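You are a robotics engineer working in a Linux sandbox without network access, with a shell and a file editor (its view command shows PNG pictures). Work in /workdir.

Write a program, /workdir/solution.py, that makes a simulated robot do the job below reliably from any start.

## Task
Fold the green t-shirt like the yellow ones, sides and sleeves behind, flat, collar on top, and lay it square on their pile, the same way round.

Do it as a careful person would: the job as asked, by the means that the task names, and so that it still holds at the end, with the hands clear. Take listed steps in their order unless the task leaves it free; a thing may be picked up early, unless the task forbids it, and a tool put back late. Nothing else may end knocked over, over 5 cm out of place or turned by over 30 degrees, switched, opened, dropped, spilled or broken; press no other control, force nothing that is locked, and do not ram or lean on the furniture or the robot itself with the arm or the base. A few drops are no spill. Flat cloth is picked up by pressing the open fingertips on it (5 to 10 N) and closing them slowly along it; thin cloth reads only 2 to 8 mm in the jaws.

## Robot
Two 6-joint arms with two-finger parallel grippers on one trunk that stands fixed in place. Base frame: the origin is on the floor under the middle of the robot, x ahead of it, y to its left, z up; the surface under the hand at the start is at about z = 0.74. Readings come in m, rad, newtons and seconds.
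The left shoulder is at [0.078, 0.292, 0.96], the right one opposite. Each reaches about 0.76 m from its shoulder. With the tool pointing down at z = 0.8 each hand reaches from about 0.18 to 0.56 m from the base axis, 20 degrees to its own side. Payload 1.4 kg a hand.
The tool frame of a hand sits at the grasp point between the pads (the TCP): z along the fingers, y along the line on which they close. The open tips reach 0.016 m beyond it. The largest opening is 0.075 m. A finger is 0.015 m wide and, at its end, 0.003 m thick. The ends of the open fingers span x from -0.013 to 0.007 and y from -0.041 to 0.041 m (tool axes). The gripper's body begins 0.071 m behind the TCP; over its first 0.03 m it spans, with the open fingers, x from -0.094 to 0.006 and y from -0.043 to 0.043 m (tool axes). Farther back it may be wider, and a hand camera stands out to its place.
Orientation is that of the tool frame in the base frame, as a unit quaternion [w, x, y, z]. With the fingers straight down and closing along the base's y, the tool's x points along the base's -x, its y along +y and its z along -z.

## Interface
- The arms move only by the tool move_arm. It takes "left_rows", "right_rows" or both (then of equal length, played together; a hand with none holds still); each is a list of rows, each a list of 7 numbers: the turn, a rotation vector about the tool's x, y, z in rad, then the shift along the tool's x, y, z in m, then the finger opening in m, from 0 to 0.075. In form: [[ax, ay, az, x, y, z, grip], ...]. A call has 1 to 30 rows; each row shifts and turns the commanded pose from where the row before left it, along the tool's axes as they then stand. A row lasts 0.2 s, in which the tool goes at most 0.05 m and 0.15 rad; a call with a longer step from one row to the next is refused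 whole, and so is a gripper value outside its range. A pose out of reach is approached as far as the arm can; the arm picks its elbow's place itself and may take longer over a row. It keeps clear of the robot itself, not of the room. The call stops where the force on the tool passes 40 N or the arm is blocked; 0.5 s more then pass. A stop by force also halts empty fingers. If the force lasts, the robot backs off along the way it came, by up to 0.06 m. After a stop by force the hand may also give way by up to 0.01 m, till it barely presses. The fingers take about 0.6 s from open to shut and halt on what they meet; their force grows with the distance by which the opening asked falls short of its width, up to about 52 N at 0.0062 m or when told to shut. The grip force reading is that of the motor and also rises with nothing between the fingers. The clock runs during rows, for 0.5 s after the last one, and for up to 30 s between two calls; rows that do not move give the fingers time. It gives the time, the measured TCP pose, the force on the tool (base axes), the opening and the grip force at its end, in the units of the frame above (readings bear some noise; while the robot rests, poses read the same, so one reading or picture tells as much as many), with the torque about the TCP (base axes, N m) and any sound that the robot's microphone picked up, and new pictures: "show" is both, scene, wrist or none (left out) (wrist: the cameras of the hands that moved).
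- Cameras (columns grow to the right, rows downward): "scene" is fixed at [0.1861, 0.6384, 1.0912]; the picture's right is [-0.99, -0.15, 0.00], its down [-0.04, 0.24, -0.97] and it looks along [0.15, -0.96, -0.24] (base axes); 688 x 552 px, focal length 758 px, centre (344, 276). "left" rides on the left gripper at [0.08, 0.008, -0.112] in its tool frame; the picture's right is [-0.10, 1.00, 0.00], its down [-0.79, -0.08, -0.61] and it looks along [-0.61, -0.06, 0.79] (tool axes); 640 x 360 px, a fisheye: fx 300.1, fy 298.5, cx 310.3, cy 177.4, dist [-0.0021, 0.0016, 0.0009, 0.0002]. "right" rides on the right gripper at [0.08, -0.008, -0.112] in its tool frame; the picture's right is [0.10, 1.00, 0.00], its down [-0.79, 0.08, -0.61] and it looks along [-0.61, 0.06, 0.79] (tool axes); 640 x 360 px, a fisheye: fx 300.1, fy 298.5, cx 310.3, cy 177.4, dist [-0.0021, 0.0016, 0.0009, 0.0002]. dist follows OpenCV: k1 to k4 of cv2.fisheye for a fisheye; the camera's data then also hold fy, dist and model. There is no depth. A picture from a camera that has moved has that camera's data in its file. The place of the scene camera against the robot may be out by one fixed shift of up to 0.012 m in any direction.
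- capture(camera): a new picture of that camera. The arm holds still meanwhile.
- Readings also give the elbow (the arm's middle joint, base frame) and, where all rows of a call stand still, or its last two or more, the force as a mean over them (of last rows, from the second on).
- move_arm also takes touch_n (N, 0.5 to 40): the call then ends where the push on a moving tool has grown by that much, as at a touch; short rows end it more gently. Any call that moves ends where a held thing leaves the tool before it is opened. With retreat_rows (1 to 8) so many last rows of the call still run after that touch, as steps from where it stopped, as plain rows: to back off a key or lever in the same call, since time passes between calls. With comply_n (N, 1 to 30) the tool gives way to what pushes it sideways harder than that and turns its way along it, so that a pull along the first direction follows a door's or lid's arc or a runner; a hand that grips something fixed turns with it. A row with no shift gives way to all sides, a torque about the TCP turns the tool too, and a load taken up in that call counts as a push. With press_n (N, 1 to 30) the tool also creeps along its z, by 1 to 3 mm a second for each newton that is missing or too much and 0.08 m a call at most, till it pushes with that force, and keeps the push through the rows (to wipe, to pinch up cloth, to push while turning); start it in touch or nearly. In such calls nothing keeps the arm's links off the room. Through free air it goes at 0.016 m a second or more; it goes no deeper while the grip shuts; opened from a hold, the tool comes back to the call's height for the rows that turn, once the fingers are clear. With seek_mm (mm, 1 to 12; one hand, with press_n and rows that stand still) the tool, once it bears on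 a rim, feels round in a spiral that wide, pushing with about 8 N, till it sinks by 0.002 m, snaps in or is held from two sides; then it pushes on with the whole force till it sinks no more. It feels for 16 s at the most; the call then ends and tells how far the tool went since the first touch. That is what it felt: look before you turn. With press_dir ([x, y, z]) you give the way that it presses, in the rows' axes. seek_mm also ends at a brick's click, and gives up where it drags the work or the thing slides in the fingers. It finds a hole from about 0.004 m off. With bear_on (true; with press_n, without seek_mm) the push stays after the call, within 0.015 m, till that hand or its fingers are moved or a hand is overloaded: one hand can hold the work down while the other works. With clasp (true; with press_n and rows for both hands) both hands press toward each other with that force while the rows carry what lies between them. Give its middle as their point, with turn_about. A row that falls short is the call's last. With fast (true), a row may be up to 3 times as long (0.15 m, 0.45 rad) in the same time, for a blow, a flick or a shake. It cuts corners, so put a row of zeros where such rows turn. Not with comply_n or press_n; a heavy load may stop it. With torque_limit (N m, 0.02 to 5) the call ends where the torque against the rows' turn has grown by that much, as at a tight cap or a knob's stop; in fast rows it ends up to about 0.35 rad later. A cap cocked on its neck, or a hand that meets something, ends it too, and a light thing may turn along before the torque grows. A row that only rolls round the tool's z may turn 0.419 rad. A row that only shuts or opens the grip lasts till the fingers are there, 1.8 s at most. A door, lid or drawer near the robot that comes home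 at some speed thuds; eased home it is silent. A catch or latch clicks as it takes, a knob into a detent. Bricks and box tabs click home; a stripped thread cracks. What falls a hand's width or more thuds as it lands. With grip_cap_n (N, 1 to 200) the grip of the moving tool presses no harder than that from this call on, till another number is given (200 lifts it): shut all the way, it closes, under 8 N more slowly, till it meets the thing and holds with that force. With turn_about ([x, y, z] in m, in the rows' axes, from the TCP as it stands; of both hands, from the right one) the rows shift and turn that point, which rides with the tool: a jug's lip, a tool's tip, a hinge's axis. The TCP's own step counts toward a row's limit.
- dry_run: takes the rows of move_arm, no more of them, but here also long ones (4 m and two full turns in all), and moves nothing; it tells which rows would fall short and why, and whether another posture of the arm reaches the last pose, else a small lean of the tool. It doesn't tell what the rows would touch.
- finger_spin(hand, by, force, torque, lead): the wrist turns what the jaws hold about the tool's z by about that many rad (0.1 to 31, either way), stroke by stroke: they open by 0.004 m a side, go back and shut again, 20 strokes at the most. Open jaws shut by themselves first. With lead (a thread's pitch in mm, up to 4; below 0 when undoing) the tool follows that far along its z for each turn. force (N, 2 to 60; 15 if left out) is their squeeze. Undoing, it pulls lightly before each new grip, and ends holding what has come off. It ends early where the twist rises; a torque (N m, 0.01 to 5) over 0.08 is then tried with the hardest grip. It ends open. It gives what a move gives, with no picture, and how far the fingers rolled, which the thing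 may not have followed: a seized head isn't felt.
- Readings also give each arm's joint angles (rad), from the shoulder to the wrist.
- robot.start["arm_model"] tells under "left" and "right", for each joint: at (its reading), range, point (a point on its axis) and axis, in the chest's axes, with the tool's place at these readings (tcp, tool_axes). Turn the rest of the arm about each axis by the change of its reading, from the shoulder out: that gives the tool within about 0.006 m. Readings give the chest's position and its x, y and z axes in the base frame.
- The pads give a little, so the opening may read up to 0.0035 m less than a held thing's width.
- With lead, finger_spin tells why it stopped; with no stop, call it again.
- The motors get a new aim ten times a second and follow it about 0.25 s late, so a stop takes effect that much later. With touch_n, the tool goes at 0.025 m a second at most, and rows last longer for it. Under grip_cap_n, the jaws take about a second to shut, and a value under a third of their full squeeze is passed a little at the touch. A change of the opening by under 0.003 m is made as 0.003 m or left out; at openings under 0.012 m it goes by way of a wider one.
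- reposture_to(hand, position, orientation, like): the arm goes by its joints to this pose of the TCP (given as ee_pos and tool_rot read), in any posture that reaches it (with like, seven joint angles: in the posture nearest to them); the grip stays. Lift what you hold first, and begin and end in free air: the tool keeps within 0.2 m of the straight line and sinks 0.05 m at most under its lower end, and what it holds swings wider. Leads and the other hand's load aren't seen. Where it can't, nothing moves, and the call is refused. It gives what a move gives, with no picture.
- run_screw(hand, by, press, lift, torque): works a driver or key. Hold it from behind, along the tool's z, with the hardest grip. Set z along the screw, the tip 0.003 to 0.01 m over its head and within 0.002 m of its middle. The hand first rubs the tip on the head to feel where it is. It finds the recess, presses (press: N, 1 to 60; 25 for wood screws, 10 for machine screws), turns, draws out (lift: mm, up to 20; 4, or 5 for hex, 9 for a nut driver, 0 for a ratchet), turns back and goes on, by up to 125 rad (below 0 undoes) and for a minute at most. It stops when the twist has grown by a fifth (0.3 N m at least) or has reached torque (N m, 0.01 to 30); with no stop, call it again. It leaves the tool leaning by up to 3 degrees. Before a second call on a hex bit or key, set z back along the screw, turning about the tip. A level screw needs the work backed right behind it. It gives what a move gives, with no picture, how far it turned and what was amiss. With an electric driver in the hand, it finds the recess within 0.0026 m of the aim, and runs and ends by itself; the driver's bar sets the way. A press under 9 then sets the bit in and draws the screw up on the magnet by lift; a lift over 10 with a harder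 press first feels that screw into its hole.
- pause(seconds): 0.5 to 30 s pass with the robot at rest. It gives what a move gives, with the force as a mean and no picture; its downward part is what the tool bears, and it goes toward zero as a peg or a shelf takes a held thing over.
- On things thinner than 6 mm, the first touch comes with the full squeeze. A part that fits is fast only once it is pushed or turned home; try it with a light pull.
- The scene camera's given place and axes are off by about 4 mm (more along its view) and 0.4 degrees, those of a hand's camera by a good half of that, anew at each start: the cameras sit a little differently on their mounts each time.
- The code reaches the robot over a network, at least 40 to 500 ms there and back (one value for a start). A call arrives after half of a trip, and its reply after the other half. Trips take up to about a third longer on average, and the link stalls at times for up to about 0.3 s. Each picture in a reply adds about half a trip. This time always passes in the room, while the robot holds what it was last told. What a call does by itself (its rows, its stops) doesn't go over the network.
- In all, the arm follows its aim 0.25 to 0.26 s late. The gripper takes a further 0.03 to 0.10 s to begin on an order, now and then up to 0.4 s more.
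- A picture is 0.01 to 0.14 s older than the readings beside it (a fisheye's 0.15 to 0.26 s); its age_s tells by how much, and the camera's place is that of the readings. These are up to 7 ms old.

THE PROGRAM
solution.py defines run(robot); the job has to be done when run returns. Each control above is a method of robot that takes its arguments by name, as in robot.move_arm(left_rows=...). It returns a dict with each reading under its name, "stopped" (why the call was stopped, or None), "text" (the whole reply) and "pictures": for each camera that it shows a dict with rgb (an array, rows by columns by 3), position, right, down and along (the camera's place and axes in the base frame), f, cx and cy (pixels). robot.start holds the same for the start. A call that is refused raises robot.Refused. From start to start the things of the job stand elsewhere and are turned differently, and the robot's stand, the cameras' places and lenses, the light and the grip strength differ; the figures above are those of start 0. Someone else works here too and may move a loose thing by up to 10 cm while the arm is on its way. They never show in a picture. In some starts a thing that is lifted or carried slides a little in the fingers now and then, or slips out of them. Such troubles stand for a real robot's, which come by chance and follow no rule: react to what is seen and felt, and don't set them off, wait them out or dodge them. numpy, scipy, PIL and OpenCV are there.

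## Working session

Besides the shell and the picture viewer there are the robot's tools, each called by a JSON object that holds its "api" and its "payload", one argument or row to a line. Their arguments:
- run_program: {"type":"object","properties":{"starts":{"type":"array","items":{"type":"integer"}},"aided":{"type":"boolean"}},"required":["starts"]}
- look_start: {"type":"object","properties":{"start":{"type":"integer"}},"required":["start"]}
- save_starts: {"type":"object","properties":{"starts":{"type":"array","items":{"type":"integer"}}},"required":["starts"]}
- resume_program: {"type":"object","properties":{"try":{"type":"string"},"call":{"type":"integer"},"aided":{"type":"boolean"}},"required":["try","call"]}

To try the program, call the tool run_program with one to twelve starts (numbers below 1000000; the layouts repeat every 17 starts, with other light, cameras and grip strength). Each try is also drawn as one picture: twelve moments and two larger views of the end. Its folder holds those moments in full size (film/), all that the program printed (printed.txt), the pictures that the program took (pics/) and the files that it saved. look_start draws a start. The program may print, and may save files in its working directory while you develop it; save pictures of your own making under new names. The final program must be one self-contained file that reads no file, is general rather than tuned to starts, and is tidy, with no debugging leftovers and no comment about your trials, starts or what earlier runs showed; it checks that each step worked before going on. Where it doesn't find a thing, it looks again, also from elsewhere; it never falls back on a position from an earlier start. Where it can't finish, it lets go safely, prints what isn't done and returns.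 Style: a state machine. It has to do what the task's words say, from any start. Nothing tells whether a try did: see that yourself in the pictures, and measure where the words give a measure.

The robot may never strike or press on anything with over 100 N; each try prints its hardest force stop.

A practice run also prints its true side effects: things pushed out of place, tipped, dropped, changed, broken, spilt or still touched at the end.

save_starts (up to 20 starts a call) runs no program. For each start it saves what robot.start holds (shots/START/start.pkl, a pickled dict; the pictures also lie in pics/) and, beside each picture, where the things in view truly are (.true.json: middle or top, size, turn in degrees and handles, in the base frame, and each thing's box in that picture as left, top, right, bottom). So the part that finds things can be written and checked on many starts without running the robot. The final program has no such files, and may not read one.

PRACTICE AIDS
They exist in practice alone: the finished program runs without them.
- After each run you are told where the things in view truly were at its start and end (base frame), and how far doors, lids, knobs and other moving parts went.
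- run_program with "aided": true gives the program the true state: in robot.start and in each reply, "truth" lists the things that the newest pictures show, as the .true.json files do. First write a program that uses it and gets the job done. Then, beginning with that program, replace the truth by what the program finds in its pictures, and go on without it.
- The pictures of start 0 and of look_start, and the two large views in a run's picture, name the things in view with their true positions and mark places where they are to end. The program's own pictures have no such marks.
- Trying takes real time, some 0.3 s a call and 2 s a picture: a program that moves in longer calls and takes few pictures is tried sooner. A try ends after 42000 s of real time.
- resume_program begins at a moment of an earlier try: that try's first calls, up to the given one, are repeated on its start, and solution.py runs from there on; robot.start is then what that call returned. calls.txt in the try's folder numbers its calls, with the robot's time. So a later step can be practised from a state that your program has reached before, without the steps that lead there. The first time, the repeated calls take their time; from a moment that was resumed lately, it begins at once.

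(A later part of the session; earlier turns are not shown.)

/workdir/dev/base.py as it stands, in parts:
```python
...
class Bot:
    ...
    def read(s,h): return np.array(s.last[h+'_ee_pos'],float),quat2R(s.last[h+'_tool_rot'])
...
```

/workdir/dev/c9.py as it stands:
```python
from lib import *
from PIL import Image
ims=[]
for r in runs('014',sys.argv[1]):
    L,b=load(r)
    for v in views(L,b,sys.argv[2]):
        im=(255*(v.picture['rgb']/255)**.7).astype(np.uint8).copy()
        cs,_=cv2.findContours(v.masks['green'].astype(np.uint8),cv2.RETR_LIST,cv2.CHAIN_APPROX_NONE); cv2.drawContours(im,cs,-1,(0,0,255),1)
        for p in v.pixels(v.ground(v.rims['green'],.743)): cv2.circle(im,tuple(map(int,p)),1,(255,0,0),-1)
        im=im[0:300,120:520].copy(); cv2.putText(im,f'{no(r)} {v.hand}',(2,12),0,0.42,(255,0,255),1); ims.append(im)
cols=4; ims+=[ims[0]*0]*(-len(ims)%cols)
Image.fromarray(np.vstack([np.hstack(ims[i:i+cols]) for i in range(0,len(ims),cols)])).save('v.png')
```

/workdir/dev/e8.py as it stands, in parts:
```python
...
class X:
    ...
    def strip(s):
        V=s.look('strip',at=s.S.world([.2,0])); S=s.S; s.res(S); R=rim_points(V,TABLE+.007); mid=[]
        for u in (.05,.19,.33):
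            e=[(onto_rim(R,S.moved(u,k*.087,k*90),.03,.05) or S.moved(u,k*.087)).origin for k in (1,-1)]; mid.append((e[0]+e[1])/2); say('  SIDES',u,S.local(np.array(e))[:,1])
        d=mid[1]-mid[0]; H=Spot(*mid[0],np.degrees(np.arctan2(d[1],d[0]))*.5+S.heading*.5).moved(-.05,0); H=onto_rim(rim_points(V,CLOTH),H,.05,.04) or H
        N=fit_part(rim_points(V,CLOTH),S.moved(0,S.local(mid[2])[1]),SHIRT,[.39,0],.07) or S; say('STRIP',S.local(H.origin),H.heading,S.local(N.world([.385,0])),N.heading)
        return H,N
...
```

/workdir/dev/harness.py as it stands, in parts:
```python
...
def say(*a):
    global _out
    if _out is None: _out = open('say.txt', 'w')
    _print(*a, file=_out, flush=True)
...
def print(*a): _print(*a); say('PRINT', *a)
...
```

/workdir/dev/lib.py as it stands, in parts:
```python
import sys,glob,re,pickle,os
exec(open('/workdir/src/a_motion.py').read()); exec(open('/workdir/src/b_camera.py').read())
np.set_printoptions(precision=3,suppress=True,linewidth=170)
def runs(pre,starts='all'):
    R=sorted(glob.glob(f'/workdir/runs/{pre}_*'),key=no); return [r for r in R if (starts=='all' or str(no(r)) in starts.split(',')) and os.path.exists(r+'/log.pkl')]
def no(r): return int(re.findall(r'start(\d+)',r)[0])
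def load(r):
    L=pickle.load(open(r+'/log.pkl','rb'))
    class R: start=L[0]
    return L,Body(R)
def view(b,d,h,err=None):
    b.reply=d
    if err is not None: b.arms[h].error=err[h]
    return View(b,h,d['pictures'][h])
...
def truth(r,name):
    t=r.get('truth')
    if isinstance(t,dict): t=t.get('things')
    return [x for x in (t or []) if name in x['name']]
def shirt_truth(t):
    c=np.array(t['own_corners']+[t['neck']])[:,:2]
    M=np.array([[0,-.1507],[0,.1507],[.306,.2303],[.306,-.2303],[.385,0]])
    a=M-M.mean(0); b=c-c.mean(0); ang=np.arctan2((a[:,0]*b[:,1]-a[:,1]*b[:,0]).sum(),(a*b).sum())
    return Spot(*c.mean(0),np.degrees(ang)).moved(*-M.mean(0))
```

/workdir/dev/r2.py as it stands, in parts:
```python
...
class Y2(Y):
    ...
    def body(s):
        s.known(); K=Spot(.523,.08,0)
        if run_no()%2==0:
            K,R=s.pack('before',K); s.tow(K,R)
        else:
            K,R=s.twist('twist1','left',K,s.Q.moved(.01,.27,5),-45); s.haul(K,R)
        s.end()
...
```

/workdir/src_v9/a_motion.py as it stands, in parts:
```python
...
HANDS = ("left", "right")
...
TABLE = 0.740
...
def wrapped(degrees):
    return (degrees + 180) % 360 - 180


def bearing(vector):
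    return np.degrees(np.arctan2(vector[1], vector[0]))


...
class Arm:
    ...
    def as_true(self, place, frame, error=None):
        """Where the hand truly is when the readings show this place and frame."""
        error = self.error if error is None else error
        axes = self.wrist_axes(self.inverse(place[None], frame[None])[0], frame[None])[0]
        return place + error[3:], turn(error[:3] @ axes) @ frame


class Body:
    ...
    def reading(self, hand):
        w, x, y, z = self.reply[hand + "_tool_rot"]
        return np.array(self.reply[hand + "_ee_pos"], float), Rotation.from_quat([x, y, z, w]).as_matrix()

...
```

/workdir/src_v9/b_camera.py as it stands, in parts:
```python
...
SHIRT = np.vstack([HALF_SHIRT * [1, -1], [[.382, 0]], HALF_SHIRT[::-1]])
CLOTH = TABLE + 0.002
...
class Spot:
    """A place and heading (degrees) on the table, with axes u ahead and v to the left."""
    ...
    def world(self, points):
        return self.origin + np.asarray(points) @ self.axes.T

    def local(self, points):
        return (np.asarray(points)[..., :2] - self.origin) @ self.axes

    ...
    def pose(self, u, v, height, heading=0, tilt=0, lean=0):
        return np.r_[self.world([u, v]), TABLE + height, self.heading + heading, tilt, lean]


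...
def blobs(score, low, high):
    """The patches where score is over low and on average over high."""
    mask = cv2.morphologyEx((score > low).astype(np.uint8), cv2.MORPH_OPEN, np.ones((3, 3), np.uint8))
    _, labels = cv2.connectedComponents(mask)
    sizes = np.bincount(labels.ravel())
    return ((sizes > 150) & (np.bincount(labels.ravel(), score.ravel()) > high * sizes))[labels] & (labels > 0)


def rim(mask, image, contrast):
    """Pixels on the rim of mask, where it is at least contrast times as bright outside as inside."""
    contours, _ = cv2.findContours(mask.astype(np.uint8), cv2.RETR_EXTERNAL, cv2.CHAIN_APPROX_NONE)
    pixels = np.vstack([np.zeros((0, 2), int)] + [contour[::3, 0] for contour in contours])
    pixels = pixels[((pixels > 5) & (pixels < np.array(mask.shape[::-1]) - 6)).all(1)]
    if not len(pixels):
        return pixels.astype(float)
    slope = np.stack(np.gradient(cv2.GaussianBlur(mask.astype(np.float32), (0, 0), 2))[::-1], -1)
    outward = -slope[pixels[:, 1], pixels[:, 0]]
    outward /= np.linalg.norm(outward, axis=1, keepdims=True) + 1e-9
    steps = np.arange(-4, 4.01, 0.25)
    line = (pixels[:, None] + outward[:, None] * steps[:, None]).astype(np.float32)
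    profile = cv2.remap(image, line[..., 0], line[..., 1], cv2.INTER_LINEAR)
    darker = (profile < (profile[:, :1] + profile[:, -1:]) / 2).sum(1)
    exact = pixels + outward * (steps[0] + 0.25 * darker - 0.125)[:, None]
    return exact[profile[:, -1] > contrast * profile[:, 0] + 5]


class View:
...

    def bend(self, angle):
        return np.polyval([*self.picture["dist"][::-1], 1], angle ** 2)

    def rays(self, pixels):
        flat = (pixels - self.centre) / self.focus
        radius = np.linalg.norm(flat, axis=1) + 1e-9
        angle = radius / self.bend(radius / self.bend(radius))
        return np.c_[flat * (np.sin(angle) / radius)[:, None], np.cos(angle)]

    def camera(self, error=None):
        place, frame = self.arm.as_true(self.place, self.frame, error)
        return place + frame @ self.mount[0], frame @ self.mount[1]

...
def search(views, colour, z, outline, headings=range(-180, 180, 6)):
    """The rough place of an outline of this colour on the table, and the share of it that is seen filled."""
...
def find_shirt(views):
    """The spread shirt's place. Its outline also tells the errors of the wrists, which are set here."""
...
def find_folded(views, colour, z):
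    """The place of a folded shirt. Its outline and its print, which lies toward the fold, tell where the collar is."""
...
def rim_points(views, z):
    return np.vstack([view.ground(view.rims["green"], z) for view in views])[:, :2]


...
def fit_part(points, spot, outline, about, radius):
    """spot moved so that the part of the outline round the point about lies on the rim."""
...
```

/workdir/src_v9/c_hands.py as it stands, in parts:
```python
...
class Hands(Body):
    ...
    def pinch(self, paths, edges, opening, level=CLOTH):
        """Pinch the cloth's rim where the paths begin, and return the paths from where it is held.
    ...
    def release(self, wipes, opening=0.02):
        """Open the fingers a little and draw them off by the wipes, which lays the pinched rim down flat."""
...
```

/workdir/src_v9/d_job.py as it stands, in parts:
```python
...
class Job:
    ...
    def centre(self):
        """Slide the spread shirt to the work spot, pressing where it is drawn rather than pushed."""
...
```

View /workdir/dev/v.png

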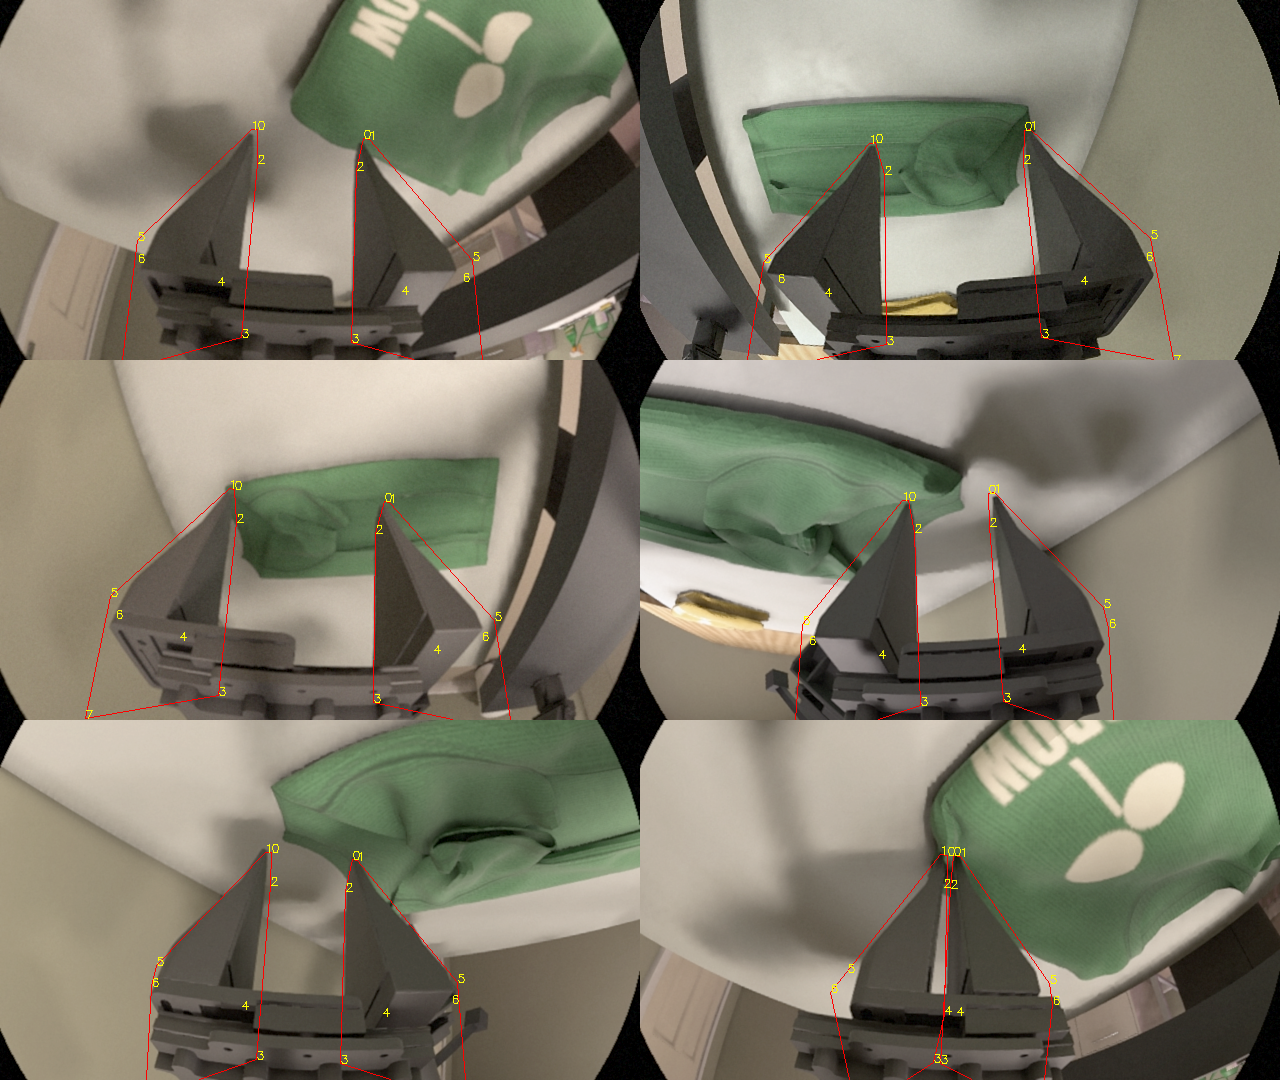

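```bash
cd /workdir && python - <<'EOF'
p='src/b_camera.py'; s=open(p).read()
a=s.index('def rim(mask'); b=s.index('    def bend(self')
s=s[:a]+'''def rim(mask, hue, clear):
    """The clear pixels on the rim of mask, each moved to where the hue has half faded."""
    contours, _ = cv2.findContours(mask.astype(np.uint8), cv2.RETR_EXTERNAL, cv2.CHAIN_APPROX_NONE)
    pixels = np.vstack([np.zeros((0, 2), int)] + [contour[::3, 0] for contour in contours])
    pixels = pixels[clear[pixels[:, 1], pixels[:, 0]]]
    if not len(pixels):
        return pixels.astype(float)
    slope = np.stack(np.gradient(cv2.GaussianBlur(mask.astype(np.float32), (0, 0), 2))[::-1], -1)
    outward = -slope[pixels[:, 1], pixels[:, 0]]
    outward /= np.linalg.norm(outward, axis=1, keepdims=True) + 1e-9
    steps = np.arange(-4, 4.01, 0.25)
    line = (pixels[:, None] + outward[:, None] * steps[:, None]).astype(np.float32)
    profile = cv2.remap(hue, line[..., 0], line[..., 1], cv2.INTER_LINEAR)
    inside = (profile > (profile[:, :1] + profile[:, -1:]) / 2).sum(1)
    return pixels + outward * (steps[0] + 0.25 * inside - 0.125)[:, None]


def grown(mask, pixels):
    return cv2.dilate(mask.astype(np.uint8), np.ones((2 * pixels + 1,) * 2, np.uint8), borderValue=1) > 0


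class View:
    """A picture of a hand's camera."""

    FINGER = np.array([[.007, 0, .016], [.007, .003, .016], [-.06, 0, -.06], [.006, .031, -.058], [.006, .02, -.1]])

    def __init__(self, body, hand, picture):
        self.hand, self.arm, self.picture = hand, body.arms[hand], picture
        self.place, self.frame = body.reading(hand)
        axes = Rotation.from_matrix(np.array([picture["right"], picture["down"], picture["along"]]).T).as_matrix()
        self.mount = (picture["position"] - self.place) @ self.frame, self.frame.T @ axes
        self.focus = np.array([picture["f"], picture.get("fy", picture["f"])])
        self.centre = np.array([picture["cx"], picture["cy"]])
        self.clear = ~grown(self.hidden(body.reply[hand + "_gripper_width"]), 5)
        red, green, blue = cv2.split(cv2.GaussianBlur(picture["rgb"].astype(np.float32), (0, 0), 0.9))
        self.masks = {"green": blobs(np.minimum(green - red, green - blue) / (green + 8), 0.11, 0.15),
                      "yellow": blobs((np.minimum(red, green) - blue) / (green + 8), 0.3, 0.41)}
        uncovered = self.clear & ~grown(self.masks["green"], 5)
        self.rims = {"green": self.rays(rim(self.masks["green"], 2 * green - red - blue, self.clear)),
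                     "yellow": self.rays(rim(self.masks["yellow"], green - blue, uncovered))}
        self.bright = red > 0.45 * np.percentile(red, 95)

    def hidden(self, opening):
        """The pixels that show the hand itself or lie outside the lens."""
        rows, columns = self.picture["rgb"].shape[:2]
        mask = cv2.circle(np.ones((rows, columns), np.uint8), self.centre.astype(int).tolist(), int(1.04 * self.focus[0]), 0, -1)
        mask[int(0.73 * rows):] = 1
        place, frame = self.arm.as_true(self.place, self.frame)
        for side in (1, -1):
            corners = self.pixels(place + ((self.FINGER + [0, opening / 2, 0]) * [1, side, 1]) @ frame.T)
            cv2.fillConvexPoly(mask, cv2.convexHull(corners.astype(np.int32)), 1)
        return mask

'''+s[b:]
open(p,'w').write(s)
EOF
cd dev; export OMP_NUM_THREADS=1; cat > c12.py <<'EOF'
from lib import *
if len(sys.argv)>2: exec(open('/workdir/src_v9/b_camera.py').read())
E=[]
for r in runs(sys.argv[1]):
    L,b=load(r)
    S=[d for d in L if d['tag']=='survey1.views']
    V=[view(b,d,h) for d in [L[0],S[0],S[3]] for h in HANDS]
    T=shirt_truth(truth(S[3],'green')[0]); s=find_shirt(V)
    y=[t for t in truth(S[1],'yellow') if t['centre'][2]>.76][0]; Q=Spot(*y['centre'][:2],y['yaw']+90)
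    q=find_folded([view(b,d,'right') for d in S[1:3]],'yellow',.771)
    e=np.r_[1000*T.local(s.world([.2,0]))-[200,0],s.heading-T.heading,1000*Q.local(q.origin),wrapped(q.heading-Q.heading)]; E.append(e)
    print(no(r),e.round(1),np.degrees([b.arms[h].error[:3] for h in HANDS]).round(1).ravel())
print(np.mean(E,0).round(1),np.std(E,0).round(1))
EOF
python c12.py 014 & python c12.py 014 old > /tmp/old.txt; wait; cat /tmp/old.txt
```

```text
3060 [-2.1  0.8 -0.6 -1.4  4.7 -0.5] [ 2.8  0.3 -0.1  0.8  0.9  0.7]
3079 [-0.5  2.2  0.2  0.9  5.1  0.1] [ 2.2  2.1 -1.3  0.4  0.9  1.9]
3097 [2.5 0.5 0.4 6.1 8.2 0.3] [ 2.4  0.1 -0.1 -2.6  1.2  3.9]
3115 [ 5.5 -1.7  1.2  7.4 12.5  0.2] [-1.2  3.4  2.4 -3.7  2.   5.5]
3133 [ 0.1  2.8 -0.2  5.   6.9 -0.8] [ 3.2  1.7  0.7 -0.1  1.8  5.3]
3152 [-3.3  4.7 -0.1 -3.2  5.7  0.2] [0.3 0.2 0.5 3.3 0.1 0.7]
3170 [-3.9  2.6  0.2 -0.3  1.1 -0.2] [-2.1  0.7  0.2 -0.6  0.2 -2.7]
3188 [-7.4  4.4 -0.  -7.4  1.4 -1. ] [ 5.2 -1.3 -3.   5.   1.5 -6.4]
3206 [-1.1  6.2  0.3  1.9  2.8 -0.6] [ 0.4  2.5  1.1  1.7 -0.3  0.3]
3224 [ 4.5  0.2  0.9  4.3  6.9 -0.5] [ 1.8  3.6 -1.3 -3.   0.2  2.2]
3244 [-17.2   3.4  -0.8  -3.6  -5.7  -0.2] [ 5.2  3.6  2.9  7.4  0.2 -0.3]
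3263 [-3.   1.9 -0.6 -0.9 -9.  -0.4] [-1.1  1.  -0.3  4.4 -1.7 -3. ]
[-2.2  2.3  0.1  0.7  3.4 -0.3] [5.7 2.1 0.6 4.2 5.7 0.4]
3060 [-2.1  0.8 -0.6 -1.4  4.7 -0.5] [ 2.8  0.3 -0.1  0.8  0.9  0.7]
3079 [-0.5  2.2  0.2  0.9  5.1  0.1] [ 2.2  2.1 -1.3  0.4  0.9  1.9]
3097 [2.5 0.5 0.4 6.1 8.2 0.3] [ 2.4  0.1 -0.1 -2.6  1.2  3.9]
3115 [ 5.5 -1.7  1.2  7.4 12.5  0.2] [-1.2  3.4  2.4 -3.7  2.   5.5]
3133 [ 0.1  2.8 -0.2  5.   6.9 -0.8] [ 3.2  1.7  0.7 -0.1  1.8  5.3]
3152 [-3.3  4.7 -0.1 -3.2  5.7  0.2] [0.3 0.2 0.5 3.3 0.1 0.7]
3170 [-3.9  2.6  0.2 -0.3  1.1 -0.2] [-2.1  0.7  0.2 -0.6  0.2 -2.7]
3188 [-7.4  4.4 -0.  -7.4  1.4 -1. ] [ 5.2 -1.3 -3.   5.   1.5 -6.4]
3206 [-1.1  6.2  0.3  1.9  2.8 -0.6] [ 0.4  2.5  1.1  1.7 -0.3  0.3]
3224 [ 4.5  0.2  0.9  4.3  6.9 -0.5] [ 1.8  3.6 -1.3 -3.   0.2  2.2]
3244 [-17.2   3.4  -0.8  -3.6  -5.7  -0.2] [ 5.2  3.6  2.9  7.4  0.2 -0.3]
3263 [-3.   1.9 -0.6 -0.9 -9.  -0.4] [-1.1  1.  -0.3  4.4 -1.7 -3. ]
[-2.2  2.3  0.1  0.7  3.4 -0.3] [5.7 2.1 0.6 4.2 5.7 0.4]
```

```bash
cd /workdir/dev; export OMP_NUM_THREADS=1; cat > c13.py <<'EOF'
from lib import *
ROLL=.748
def locate(V,head,outline):
    rough, score = search(V, "green", CLOTH, outline, head + np.arange(-30, 31, 3))
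    return fit_part(rim_points(V, CLOTH), rough, outline, [0.2, 0], 0.3)
for r in runs(sys.argv[1]):
    L,b=load(r)
    i=[i for i,d in enumerate(L) if d['tag']=='fold_side2.pinch.views'][0]
    d=[d for d in L[:i] if re.fullmatch('check_shirt..views',d['tag'])][-1]
    V=[view(b,d,h,L[-1]['error']) for h in HANDS]; g=truth(d,'green')[0]; c=np.array(g['own_corners'])[:,:2]
    s=locate(V,d['job']['shirt'][2],np.clip(SHIRT,[-1,-.087],[1,1])); P=rim_points(V,CLOTH)
    hem=fit_part(P,s,SHIRT,[.02,.14],.07); sl=fit_part(P,s,SHIRT,[.285,.21],.07)
    o=[1000*(s.world([0,.1505])-c[1]),1000*(hem.world([0,.1505])-c[1]),1000*(sl.world([.306,.2305])-c[2])]
    for d in [d for d in L if re.fullmatch('check_strip[12].views',d['tag'])]:
        V=[view(b,d,h,L[-1]['error']) for h in HANDS]; g=truth(d,'green')[0]; c=np.array(g['corners'])[:,:2]; c=c[np.argsort(c[:,0])]
        s=locate(V,d['job']['shirt'][2],np.clip(SHIRT,[-1,-.087],[1,.087])); P=rim_points(V,CLOTH)
        n=fit_part(P,s,SHIRT,[.39,0],.065)
        o+=[1000*(s.origin-c[:2].mean(0)),1000*(s.world([.383,0])-g['neck'][:2]),1000*(n.world([.383,0])-g['neck'][:2])]
    print(no(r),*[x.round().astype(int) for x in o])
EOF
python c13.py 014; python c9.py 3188,3244 check_shirt2.views
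```

```text
3060 [-2  1] [-4  0] [1 0] [-5  9] [-3 -7] [-3 -1] [-5 12] [-3 -8] [-5 -4]
3079 [-4  6] [-5 -7] [-13   6] [-4 10] [-2  1] [-6 -5] [-3  9] [-1  0] [-20  -8]Traceback (most recent call last):
  File "/workdir/dev/c13.py", line 18, in <module>
    o+=[1000*(s.origin-c[:2].mean(0)),1000*(s.world([.383,0])-g['neck'][:2]),1000*(n.world([.383,0])-g['neck'][:2])]
                                                                                   ^^^^^^^
AttributeError: 'NoneType' object has no attribute 'world'
```

View /workdir/dev/v.png

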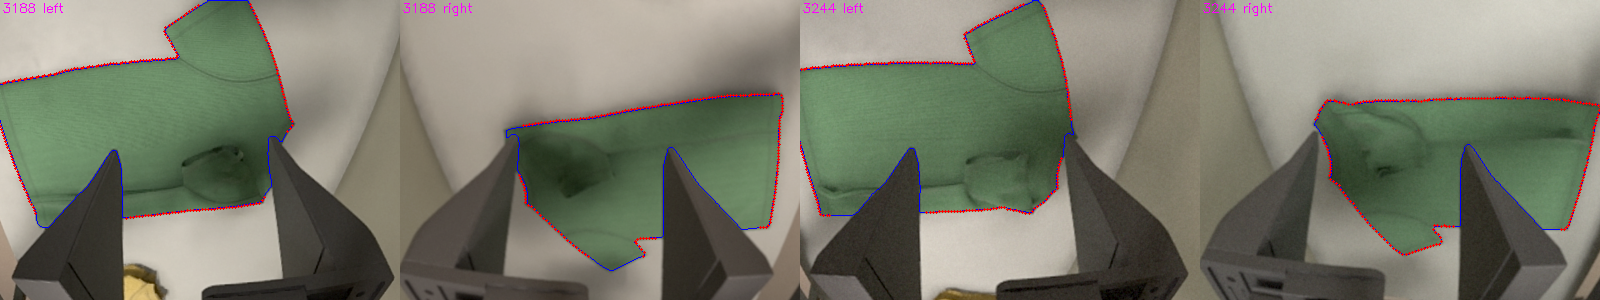

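```bash
cd /workdir/dev; export OMP_NUM_THREADS=1; sed -i 's/,.065)$/,.065) or s/' c13.py; python c13.py 014; for r in ../runs/014_*; do echo $r $(grep KNOW $r/say.txt | sed -n 2,7p | awk '{print $3}' | uniq); done
```

```text
3060 [-2  1] [-4  0] [1 0] [-5  9] [-3 -7] [-3 -1] [-5 12] [-3 -8] [-5 -4]
3079 [-4  6] [-5 -7] [-13   6] [-4 10] [-2  1] [-6 -5] [-3  9] [-1  0] [-20  -8]
3097 [ 1 -6] [-5 -6] [0 1] [ 4 -5] [6 0] [ 3 -6] [ 5 -4] [7 2] [7 2]
3115 [ 8 -7] [ 6 -3] [-2  6] [ 7 -4] [10 -8] [5 6] [ 8 -4] [11 -7] [  3 -20]
3133 [-2 -1] [-3 -4] [-2  4] [-4  5] [0 3] [-2  1] [-3  2] [0 5] [-3  4]
3152 [-43  -8] [-6  0] [-7  5] [-10   4] [3 1] [-7  3] [-9  2] [3 3] [-5  3]
3170 [-10   8] [-12   7] [-11  10] [-15   7] [-1  7] [-15  23] [-14   8] [-1  6] [-12   6]
3188 [-12  15] [-12  -8] [-2 -1] [-17  16] [-8  0] [-9  4] [-18  16] [-9  0] [-9 -5]
3206 [-3  4] [-2  3] [-5  8] [-2 -4] [ 4 13] [-3  6] [-3 -1] [ 4 10] [-4  5]
3224 [ 6 -6] [-1 -7] [-3  5] [ 1 -3] [4 5] [ 2 -1] [ 2 -2] [5 7] [6 4]
3244 [-18  -5] [-18  -6] [-15   3] [-18 -10] [-16  18] [-20  14] [-18 -11] [-16  16] [-22  16]
3263 [-4  5] [-5  3] [-3  2] [-9  2] [-6  1] [-6 -1] [-8  2] [-6  1] [-6 -1]
../runs/014_start3060 <0.185,-0.011,4.0> <0.248,0.000,0.0> <0.232,-0.009,2.8> <0.224,-0.016,1.8> <0.214,-0.006,2.7> <0.214,0.002,0.1>
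../runs/014_start3079 <0.237,-0.011,7.0> <0.235,-0.021,6.5> <0.235,-0.021,6.6> <0.222,-0.002,4.5> <0.223,-0.001,3.9> <0.222,-0.001,3.8>
../runs/014_start3097 <0.249,-0.018,11.5> <0.248,0.000,0.0> <0.251,-0.006,3.0> <0.249,-0.019,3.1> <0.240,-0.010,2.6> <0.242,-0.012,2.9>
../runs/014_start3115 <0.210,0.023,-3.4> <0.248,0.000,0.0> <0.238,-0.007,2.2> <0.235,-0.013,2.2> <0.226,-0.012,0.4> <0.227,-0.013,0.6>
../runs/014_start3133 <0.258,-0.100,5.2> <0.248,0.000,0.0> <0.250,-0.021,3.1> <0.246,-0.032,2.0> <0.235,-0.015,0.7> <0.235,-0.015,0.5>
../runs/014_start3152 <0.248,-0.024,25.3> <0.248,0.000,0.0> <0.236,-0.017,15.7> <0.248,0.000,0.0> <0.238,-0.005,3.7> <0.240,-0.010,2.6>
../runs/014_start3170 <0.280,-0.123,9.9> <0.248,0.000,0.0> <0.245,-0.002,0.2> <0.241,-0.007,-0.7> <0.234,-0.020,2.1> <0.235,-0.018,1.9>
../runs/014_start3188 <0.319,0.094,10.7> <0.248,0.030,0.0> <0.250,0.044,5.1> <0.251,0.015,8.5> <0.231,0.027,8.8> <0.219,0.043,6.8>
../runs/014_start3206 <0.372,0.020,27.7> <0.248,0.030,0.0> <0.259,0.030,3.5> <0.252,0.012,5.2> <0.242,0.031,3.8> <0.242,0.033,3.5>
../runs/014_start3224 <0.275,-0.133,10.7> <0.248,0.000,0.0> <0.249,-0.012,1.4> <0.245,-0.021,1.3> <0.238,-0.012,1.5> <0.239,-0.011,1.9>
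../runs/014_start3244 <0.203,0.056,-12.2> <0.248,0.000,0.0> <0.242,0.012,-2.3> <0.227,-0.016,1.7> <0.213,-0.007,3.3> <0.213,-0.008,3.3>
../runs/014_start3263 <0.303,-0.027,5.5> <0.248,0.000,0.0> <0.255,-0.005,0.7> <0.251,-0.016,1.0> <0.241,-0.011,2.0> <0.241,-0.012,2.2>
```

```bash
cd /workdir/dev; export OMP_NUM_THREADS=1
cat > res.py <<'EOF'
from lib import *
# usage: res.py RUN [starts]: truth of green + yellows in the ORIGINAL pile frame at each check_pile
mm=lambda a:str((np.asarray(a)*1000).round().astype(int).tolist()).replace(' ','')
for r in runs(*sys.argv[1:3]):
    L,b=load(r); print(no(r),'layout',no(r)%17,'v',no(r)//17%12)
    for h in HANDS: b.arms[h].error=L[-1]['error'][h]
    y=[t for d in L for t in truth(d,'yellow') if t['centre'][2]>.76][0]; Q=Spot(*y['centre'][:2],y['yaw']+90); done=set()
    for i,d in enumerate(L):
        g=truth(d,'green')
        if re.fullmatch('(tow|square)..release.still',d['tag']): b.reply=d; print('   hand',mm(Q.local(b.pose('right'))),mm(b.pose('right')[2]-TABLE),'pile est',mm(Q.local(d['job']['pile'])))
        if re.fullmatch('check_pile..views',d['tag']) and g and d['tag'] not in done:
            done.add(d['tag']); g=g[0]; c=Q.local(np.array(g['corners'])); c=c[np.argsort(np.arctan2(c[:,1],c[:,0]))]; ys=sorted(truth(d,'yellow'),key=lambda t:-t['centre'][2])
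            e=([x for x in L[i+3:i+4]] or [d])[0]['job']['pack']
            print('  ',d['tag'][:11],mm(c),'neck',mm(Q.local(g['neck'])),'hem',mm(Q.local(np.mean(g['own_corners'][:2],0))),'a%.0f/%.0f'%(bearing(c[1]+c[2]-c[0]-c[3]),bearing(c[3]-c[0])-90),'top',mm(g['top_z']-.781),'est',mm(Q.local(e)),round(wrapped(e[2]-Q.heading)),'Y',*[mm(Q.local(t['centre']))+'%+d'%(t['yaw']-y['yaw']) for t in ys])
EOF
python res.py 014 3097,3170,3224,3263 | grep -v -E "pile[2-5]"
```

```text
3097 layout 3 v 2
   hand [-88,-82] 52 pile est [5,9]
   check_pile1 [[-115,-88],[55,-100],[45,90],[-102,89]] neck [65,8] hem [56,-13] a-2/-4 top 32 est [-22,1] 6 Y [-31,-32]-1 [-7,-5]+0
3170 layout 8 v 6
   hand [-86,-75] 49 pile est [-4,3]
   check_pile1 [[-107,-82],[77,-110],[103,67],[-83,79]] neck [65,-17] hem [86,-23] a-6/-8 top 33 est [-5,-11] -3 Y [-3,-1]-1 [2,3]-4
3224 layout 11 v 9
   hand [-90,-74] 49 pile est [3,7]
   check_pile1 [[-106,-73],[67,-119],[121,41],[-44,96]] neck [84,-40] hem [94,-38] a-17/-20 top 35 est [7,-7] -14 Y [-24,-17]-11 [-6,1]-4
3263 layout 16 v 11
   hand [-103,-84] 56 pile est [-1,-8]
   check_pile1 [[-110,-88],[56,-121],[80,65],[-84,88]] neck [83,-31] hem [65,-43] a-10/-8 top 20 est [-11,-25] -10 Y [-184,-2]-54 [-17,-7]-9
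```

```bash
cd /workdir/runs; python - <<'EOF'
import glob,re
for f in sorted(glob.glob('014_*/say.txt')):
    t0=0
    for l in open(f):
        m=re.search(r' t=([\d.]+)',l)
        if not m: continue
        t=float(m[1]); w=re.findall(r'w=([\d.]+)/(\d+)',l)
        if 'pinch.still' in l and (t-t0>2.6 or any(int(b)<40 and float(a)<10 for a,b in w)): print(f[9:13],round(t-t0,1),l[:200].strip())
        t0=t
EOF
python - <<'EOF'
import pickle,numpy as np
for s,I in (('3206',(35,36)),('3188',(44,45)),('3097',(29,30))):
    L=pickle.load(open(f'/workdir/runs/014_start{s}/log.pkl','rb'))
    for i in I: print(s,L[i]['right_joint angles'],[ (k,v) for k,v in L[i].items() if k not in L[1] ])
print(L[0]['arm_model']['right']['range'])
EOF
```

```text
3060 5.8 30 fold_side2.pinch.still n=1 t=57.6 rt=988 | l [510,216,744,47,-1,10] d[5,-1,5] F[-1,0,10] w=1.8/52 | r [231,124,748,0,-1,-20] d[-9,-5,7] F[3,1,7] w=2.8/24
3079 6.3 30 fold_side3.pinch.still n=1 t=76.2 rt=1018 | l [503,225,743,60,-1,11] d[6,-4,4] F[-1,0,10] w=3.4/23 | r [232,124,748,4,-1,-18] d[-6,-6,6] F[2,0,7] w=2.1/54
3115 6.1 30 fold_side2.pinch.still n=1 t=65.8 rt=1038 | l [513,217,742,39,-1,0] d[2,-1,4] F[3,0,10] w=2.0/58 | r [249,118,744,-12,0,-13] d[-4,-4,5] F[0,-3,9] w=2.3/21
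3152 6.5 37 fold_side2.pinch.still n=1 t=84.6 rt=1316 | l [520,217,740,39,-1,1] d[3,-2,4] F[2,1,11] w=2.3/52 | r [291,140,749,-8,-1,-2] d[-3,-3,4] F[-2,-4,4] w=2.7/23
3170 1.7 71 tow1.pinch.still n=1 t=137.0 rt=1801 | r [388,56,748,120,1,7] d[-1,-4,3] F[0,1,12] w=6.2/35
3188 6.4 30 fold_side2.pinch.still n=1 t=73.7 rt=1249 | l [511,281,742,49,-1,6] d[3,-1,4] F[-1,0,9] w=3.2/58 | r [246,189,751,-5,2,-17] d[-5,5,4] F[-6,-18,16] w=0.0/4
3188 6.4 45 fold_side3.pinch.still n=1 t=107.5 rt=1721 | l [503,286,739,34,-1,-5] d[4,-4,4] F[2,1,11] w=2.2/58 | r [225,175,751,-9,0,-21] d[-8,0,6] F[1,-2,7] w=2.2/21
3206 1.7 20 fold_side1.pinch.still n=1 t=40.2 rt=592 | l [290,-114,745,4,1,2] d[-2,4,4] F[-1,5,11] w=0.0/36 | r [557,-174,743,-29,1,9] d[2,4,4] F[-3,-1,9] w=1.8/51
3206 6.1 36 fold_side2.pinch.still n=1 t=79.6 rt=1478 | l [522,253,741,38,-1,0] d[1,-1,4] F[3,0,11] w=2.1/51 | r [256,156,745,-10,-1,-11] d[-5,-3,5] F[3,0,10] w=2.1/13
3263 2.0 65 tow1.pinch.still n=1 t=130.6 rt=1687 | r [406,88,753,129,1,7] d[2,-2,5] F[-3,-4,6] w=7.0/15
3206 [1.026, 1.267, 0.0, 0.735, 1.182, 1.412, 1.183] [('left_mean force', [0.01, 1.06, 5.86]), ('right_mean force', [0.88, -1.15, 6.82])]
3206 [1.025, 1.265, 0.0, 0.74, 1.182, 1.395, 1.183] [('left_mean force', [3.18, 0.13, 10.67]), ('right_mean force', [2.41, 0.25, 10.53])]
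3188 [1.045, 1.278, 0.0, 0.738, 1.183, 1.262, 1.279] [('left_mean force', [-1.66, 0.74, 3.71]), ('right_mean force', [1.76, 0.2, 5.68])]
3188 [1.045, 1.29, 0.0, 0.719, 1.196, 1.25, 1.281] [('left_mean force', [2.46, 0.76, 11.03]), ('right_mean force', [0.9, -1.54, 6.96])]
3097 [1.009, 1.246, 0.0, 0.773, 1.246, 1.442, 0.991] [('left_mean force', [-3.01, 1.13, 5.06]), ('right_mean force', [1.93, 0.29, 7.51])]
3097 [1.011, 1.246, 0.0, 0.773, 1.255, 1.44, 0.991] [('left_mean force', [-1.81, 0.56, 9.09]), ('right_mean force', [-1.18, -3.53, 5.41])]
[[-2.58309, 3.01942], [-1.53589, 2.05949], [0.0, 0.0], [0.03491, 3.05433], [-1.53589, 1.53589], [0.03491, 3.10669], [-2.05949, 2.05949]]
```

```bash
cd /workdir/dev; export OMP_NUM_THREADS=1; cat > k5.py <<'EOF'
from lib import *
A=[]
for r in runs('014'):
    L,b=load(r)
    for i,d in enumerate(L[1:],1):
        for h in HANDS:
            q=d[h+'_joint angles']; s=[str(d[k])[14:44] for k in d if 'out of reach' in k and h in k]
            if s or (d['tag'].endswith('pinch.still') and q[3]<.85): print(no(r),d['tag'],h,q,round(d['time']-L[i-1]['time'],1),s)
            A.append(q)
print(np.min(A,0),np.max(A,0),b.arms['right'].kink)
EOF
python k5.py
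```

```text
3060 fold_side1.pinch.still left [1.03, 1.321, 0.0, 0.616, 1.26, 1.405, 1.072] 2.0 []
3060 fold_side2.pinch.still right [1.012, 1.265, 0.0, 0.78, 1.279, 1.309, 0.97] 5.8 []
3079 fold_side1.pinch.go right [0.175, 1.204, 0.0, 0.627, 1.234, 1.634, 0.572] 6.9 [': the arm would meet the other']
3079 fold_side1.pinch.still right [0.168, 1.213, 0.0, 0.808, 1.045, 1.599, 0.637] 1.8 []
3079 let_go.rise right [1.011, 1.206, 0.0, 0.562, 1.529, 1.36, 0.88] 1.4 ['joint 4 at its end (1 is at th']
3079 fold_side3.pinch.still right [1.021, 1.29, 0.0, 0.726, 1.311, 1.332, 0.904] 6.3 []
3097 fold_side1.pinch.still left [1.018, 1.237, 0.0, 0.756, 1.133, 1.539, 1.159] 1.2 []
3097 fold_side2.pinch.still right [1.011, 1.246, 0.0, 0.773, 1.255, 1.44, 0.991] 1.2 []
3097 fold_half2.pinch.still left [0.344, 1.229, 0.0, 0.798, 0.663, 1.244, -0.658] 1.2 []
3097 fold_half2.pinch.still right [0.339, 1.314, 0.0, 0.674, 0.663, 1.173, -0.691] 1.2 []
3097 tow1.pinch.still right [0.831, 1.244, 0.0, 0.705, 1.166, 1.403, -1.236] 2.0 []
3115 let_go.rise right [0.44, 1.278, 0.0, 0.276, 1.51, 1.665, 0.278] 1.6 ['joint 4 at its end (1 is at th']
3115 fold_half2.pinch.still right [0.38, 1.253, 0.0, 0.77, 0.695, 1.358, -0.515] 1.7 []
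3115 fold_half2.pinch.still left [0.356, 1.196, 0.0, 0.702, 0.813, 1.321, -0.311] 1.2 []
3115 fold_half2.pinch.still right [0.38, 1.253, 0.0, 0.77, 0.695, 1.358, -0.513] 1.2 []
3115 let_go.rise left [0.358, 1.251, 0.0, 0.351, 1.07, 1.323, -0.311] 1.6 ["the arm can't take that pose f"]
3133 fold_side1.pinch.still left [1.051, 1.304, 0.0, 0.607, 1.18, 1.548, 1.173] 1.1 []
3133 fold_side2.pinch.still right [1.004, 1.23, 0.0, 0.812, 1.225, 1.442, 0.862] 1.1 []
3152 fold_side1.pinch.still left [1.021, 1.292, 0.0, 0.668, 1.264, 1.456, 0.97] 1.8 []
3170 fold_half3.pinch.still left [0.372, 1.274, 0.0, 0.728, 0.703, 1.229, -0.595] 1.6 []
3170 fold_half3.pinch.still right [0.321, 1.276, 0.0, 0.723, 0.726, 1.166, -0.691] 1.6 []
3188 fold_side1.pinch.still right [0.274, 1.211, 0.0, 0.796, 0.969, 1.655, 0.834] 1.8 []
3188 fold_side2.pinch.still right [1.044, 1.463, 0.0, 0.339, 1.353, 1.306, 1.218] 6.4 []
3188 fold_side2.pinch.rise right [1.049, 1.457, 0.0, 0.335, 1.356, 1.321, 1.216] 1.7 ["the arm can't take that pose f"]
3188 fold_side2.pinch.still right [1.052, 1.463, 0.0, 0.318, 1.367, 1.323, 1.23] 1.4 []
3188 fold_side2.pinch.press right [1.051, 1.47, 0.0, 0.304, 1.374, 1.325, 1.23] 1.5 ["the arm can't take that pose f"]
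3188 fold_side2.pinch.press.rise right [1.054, 1.435, 0.0, 0.356, 1.346, 1.349, 1.23] 1.5 ["the arm can't take that pose f"]
3188 let_go.rise right [1.056, 1.429, 0.0, 0.291, 1.412, 1.368, 1.229] 1.4 ['joint 4 at its end (1 is at th']
3188 fold_side3.pinch.still right [1.045, 1.29, 0.0, 0.719, 1.196, 1.25, 1.281] 6.4 []
3206 fold_side2.pinch.still right [1.025, 1.265, 0.0, 0.74, 1.182, 1.395, 1.183] 6.1 []
3206 let_go.rise left [0.281, 1.278, 0.0, 0.298, 1.223, 1.271, -0.712] 1.7 ["the arm can't take that pose f"]
3224 fold_side1.pinch.still left [1.033, 1.21, 0.0, 0.819, 1.126, 1.457, 1.129] 1.7 []
3224 fold_side2.pinch.still right [1.002, 1.225, 0.0, 0.829, 1.229, 1.456, 0.981] 1.5 []
3224 fold_half3.pinch.still left [0.353, 1.26, 0.0, 0.738, 0.665, 1.222, -0.565] 1.5 []
3224 fold_half3.pinch.still right [0.339, 1.293, 0.0, 0.695, 0.717, 1.267, -0.559] 1.5 []
3224 tow1.pinch.still right [0.829, 1.23, 0.0, 0.747, 1.159, 1.422, -1.262] 2.0 []
3244 fold_side2.pinch.still right [1.012, 1.234, 0.0, 0.841, 1.15, 1.278, 1.019] 1.1 []
3263 fold_side1.pinch.still left [1.033, 1.225, 0.0, 0.785, 1.155, 1.525, 1.134] 1.8 []
3263 fold_half2.pinch.still left [0.337, 1.271, 0.0, 0.74, 0.663, 1.267, -0.497] 1.5 []
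3263 fold_half2.pinch.still right [0.342, 1.265, 0.0, 0.724, 0.637, 1.227, -0.522] 1.5 []
[-0.969 -0.213  0.     0.262 -0.485  1.145 -1.93 ] [1.189 1.492 0.    2.834 1.529 1.855 1.384] -0.24003178389854263
```

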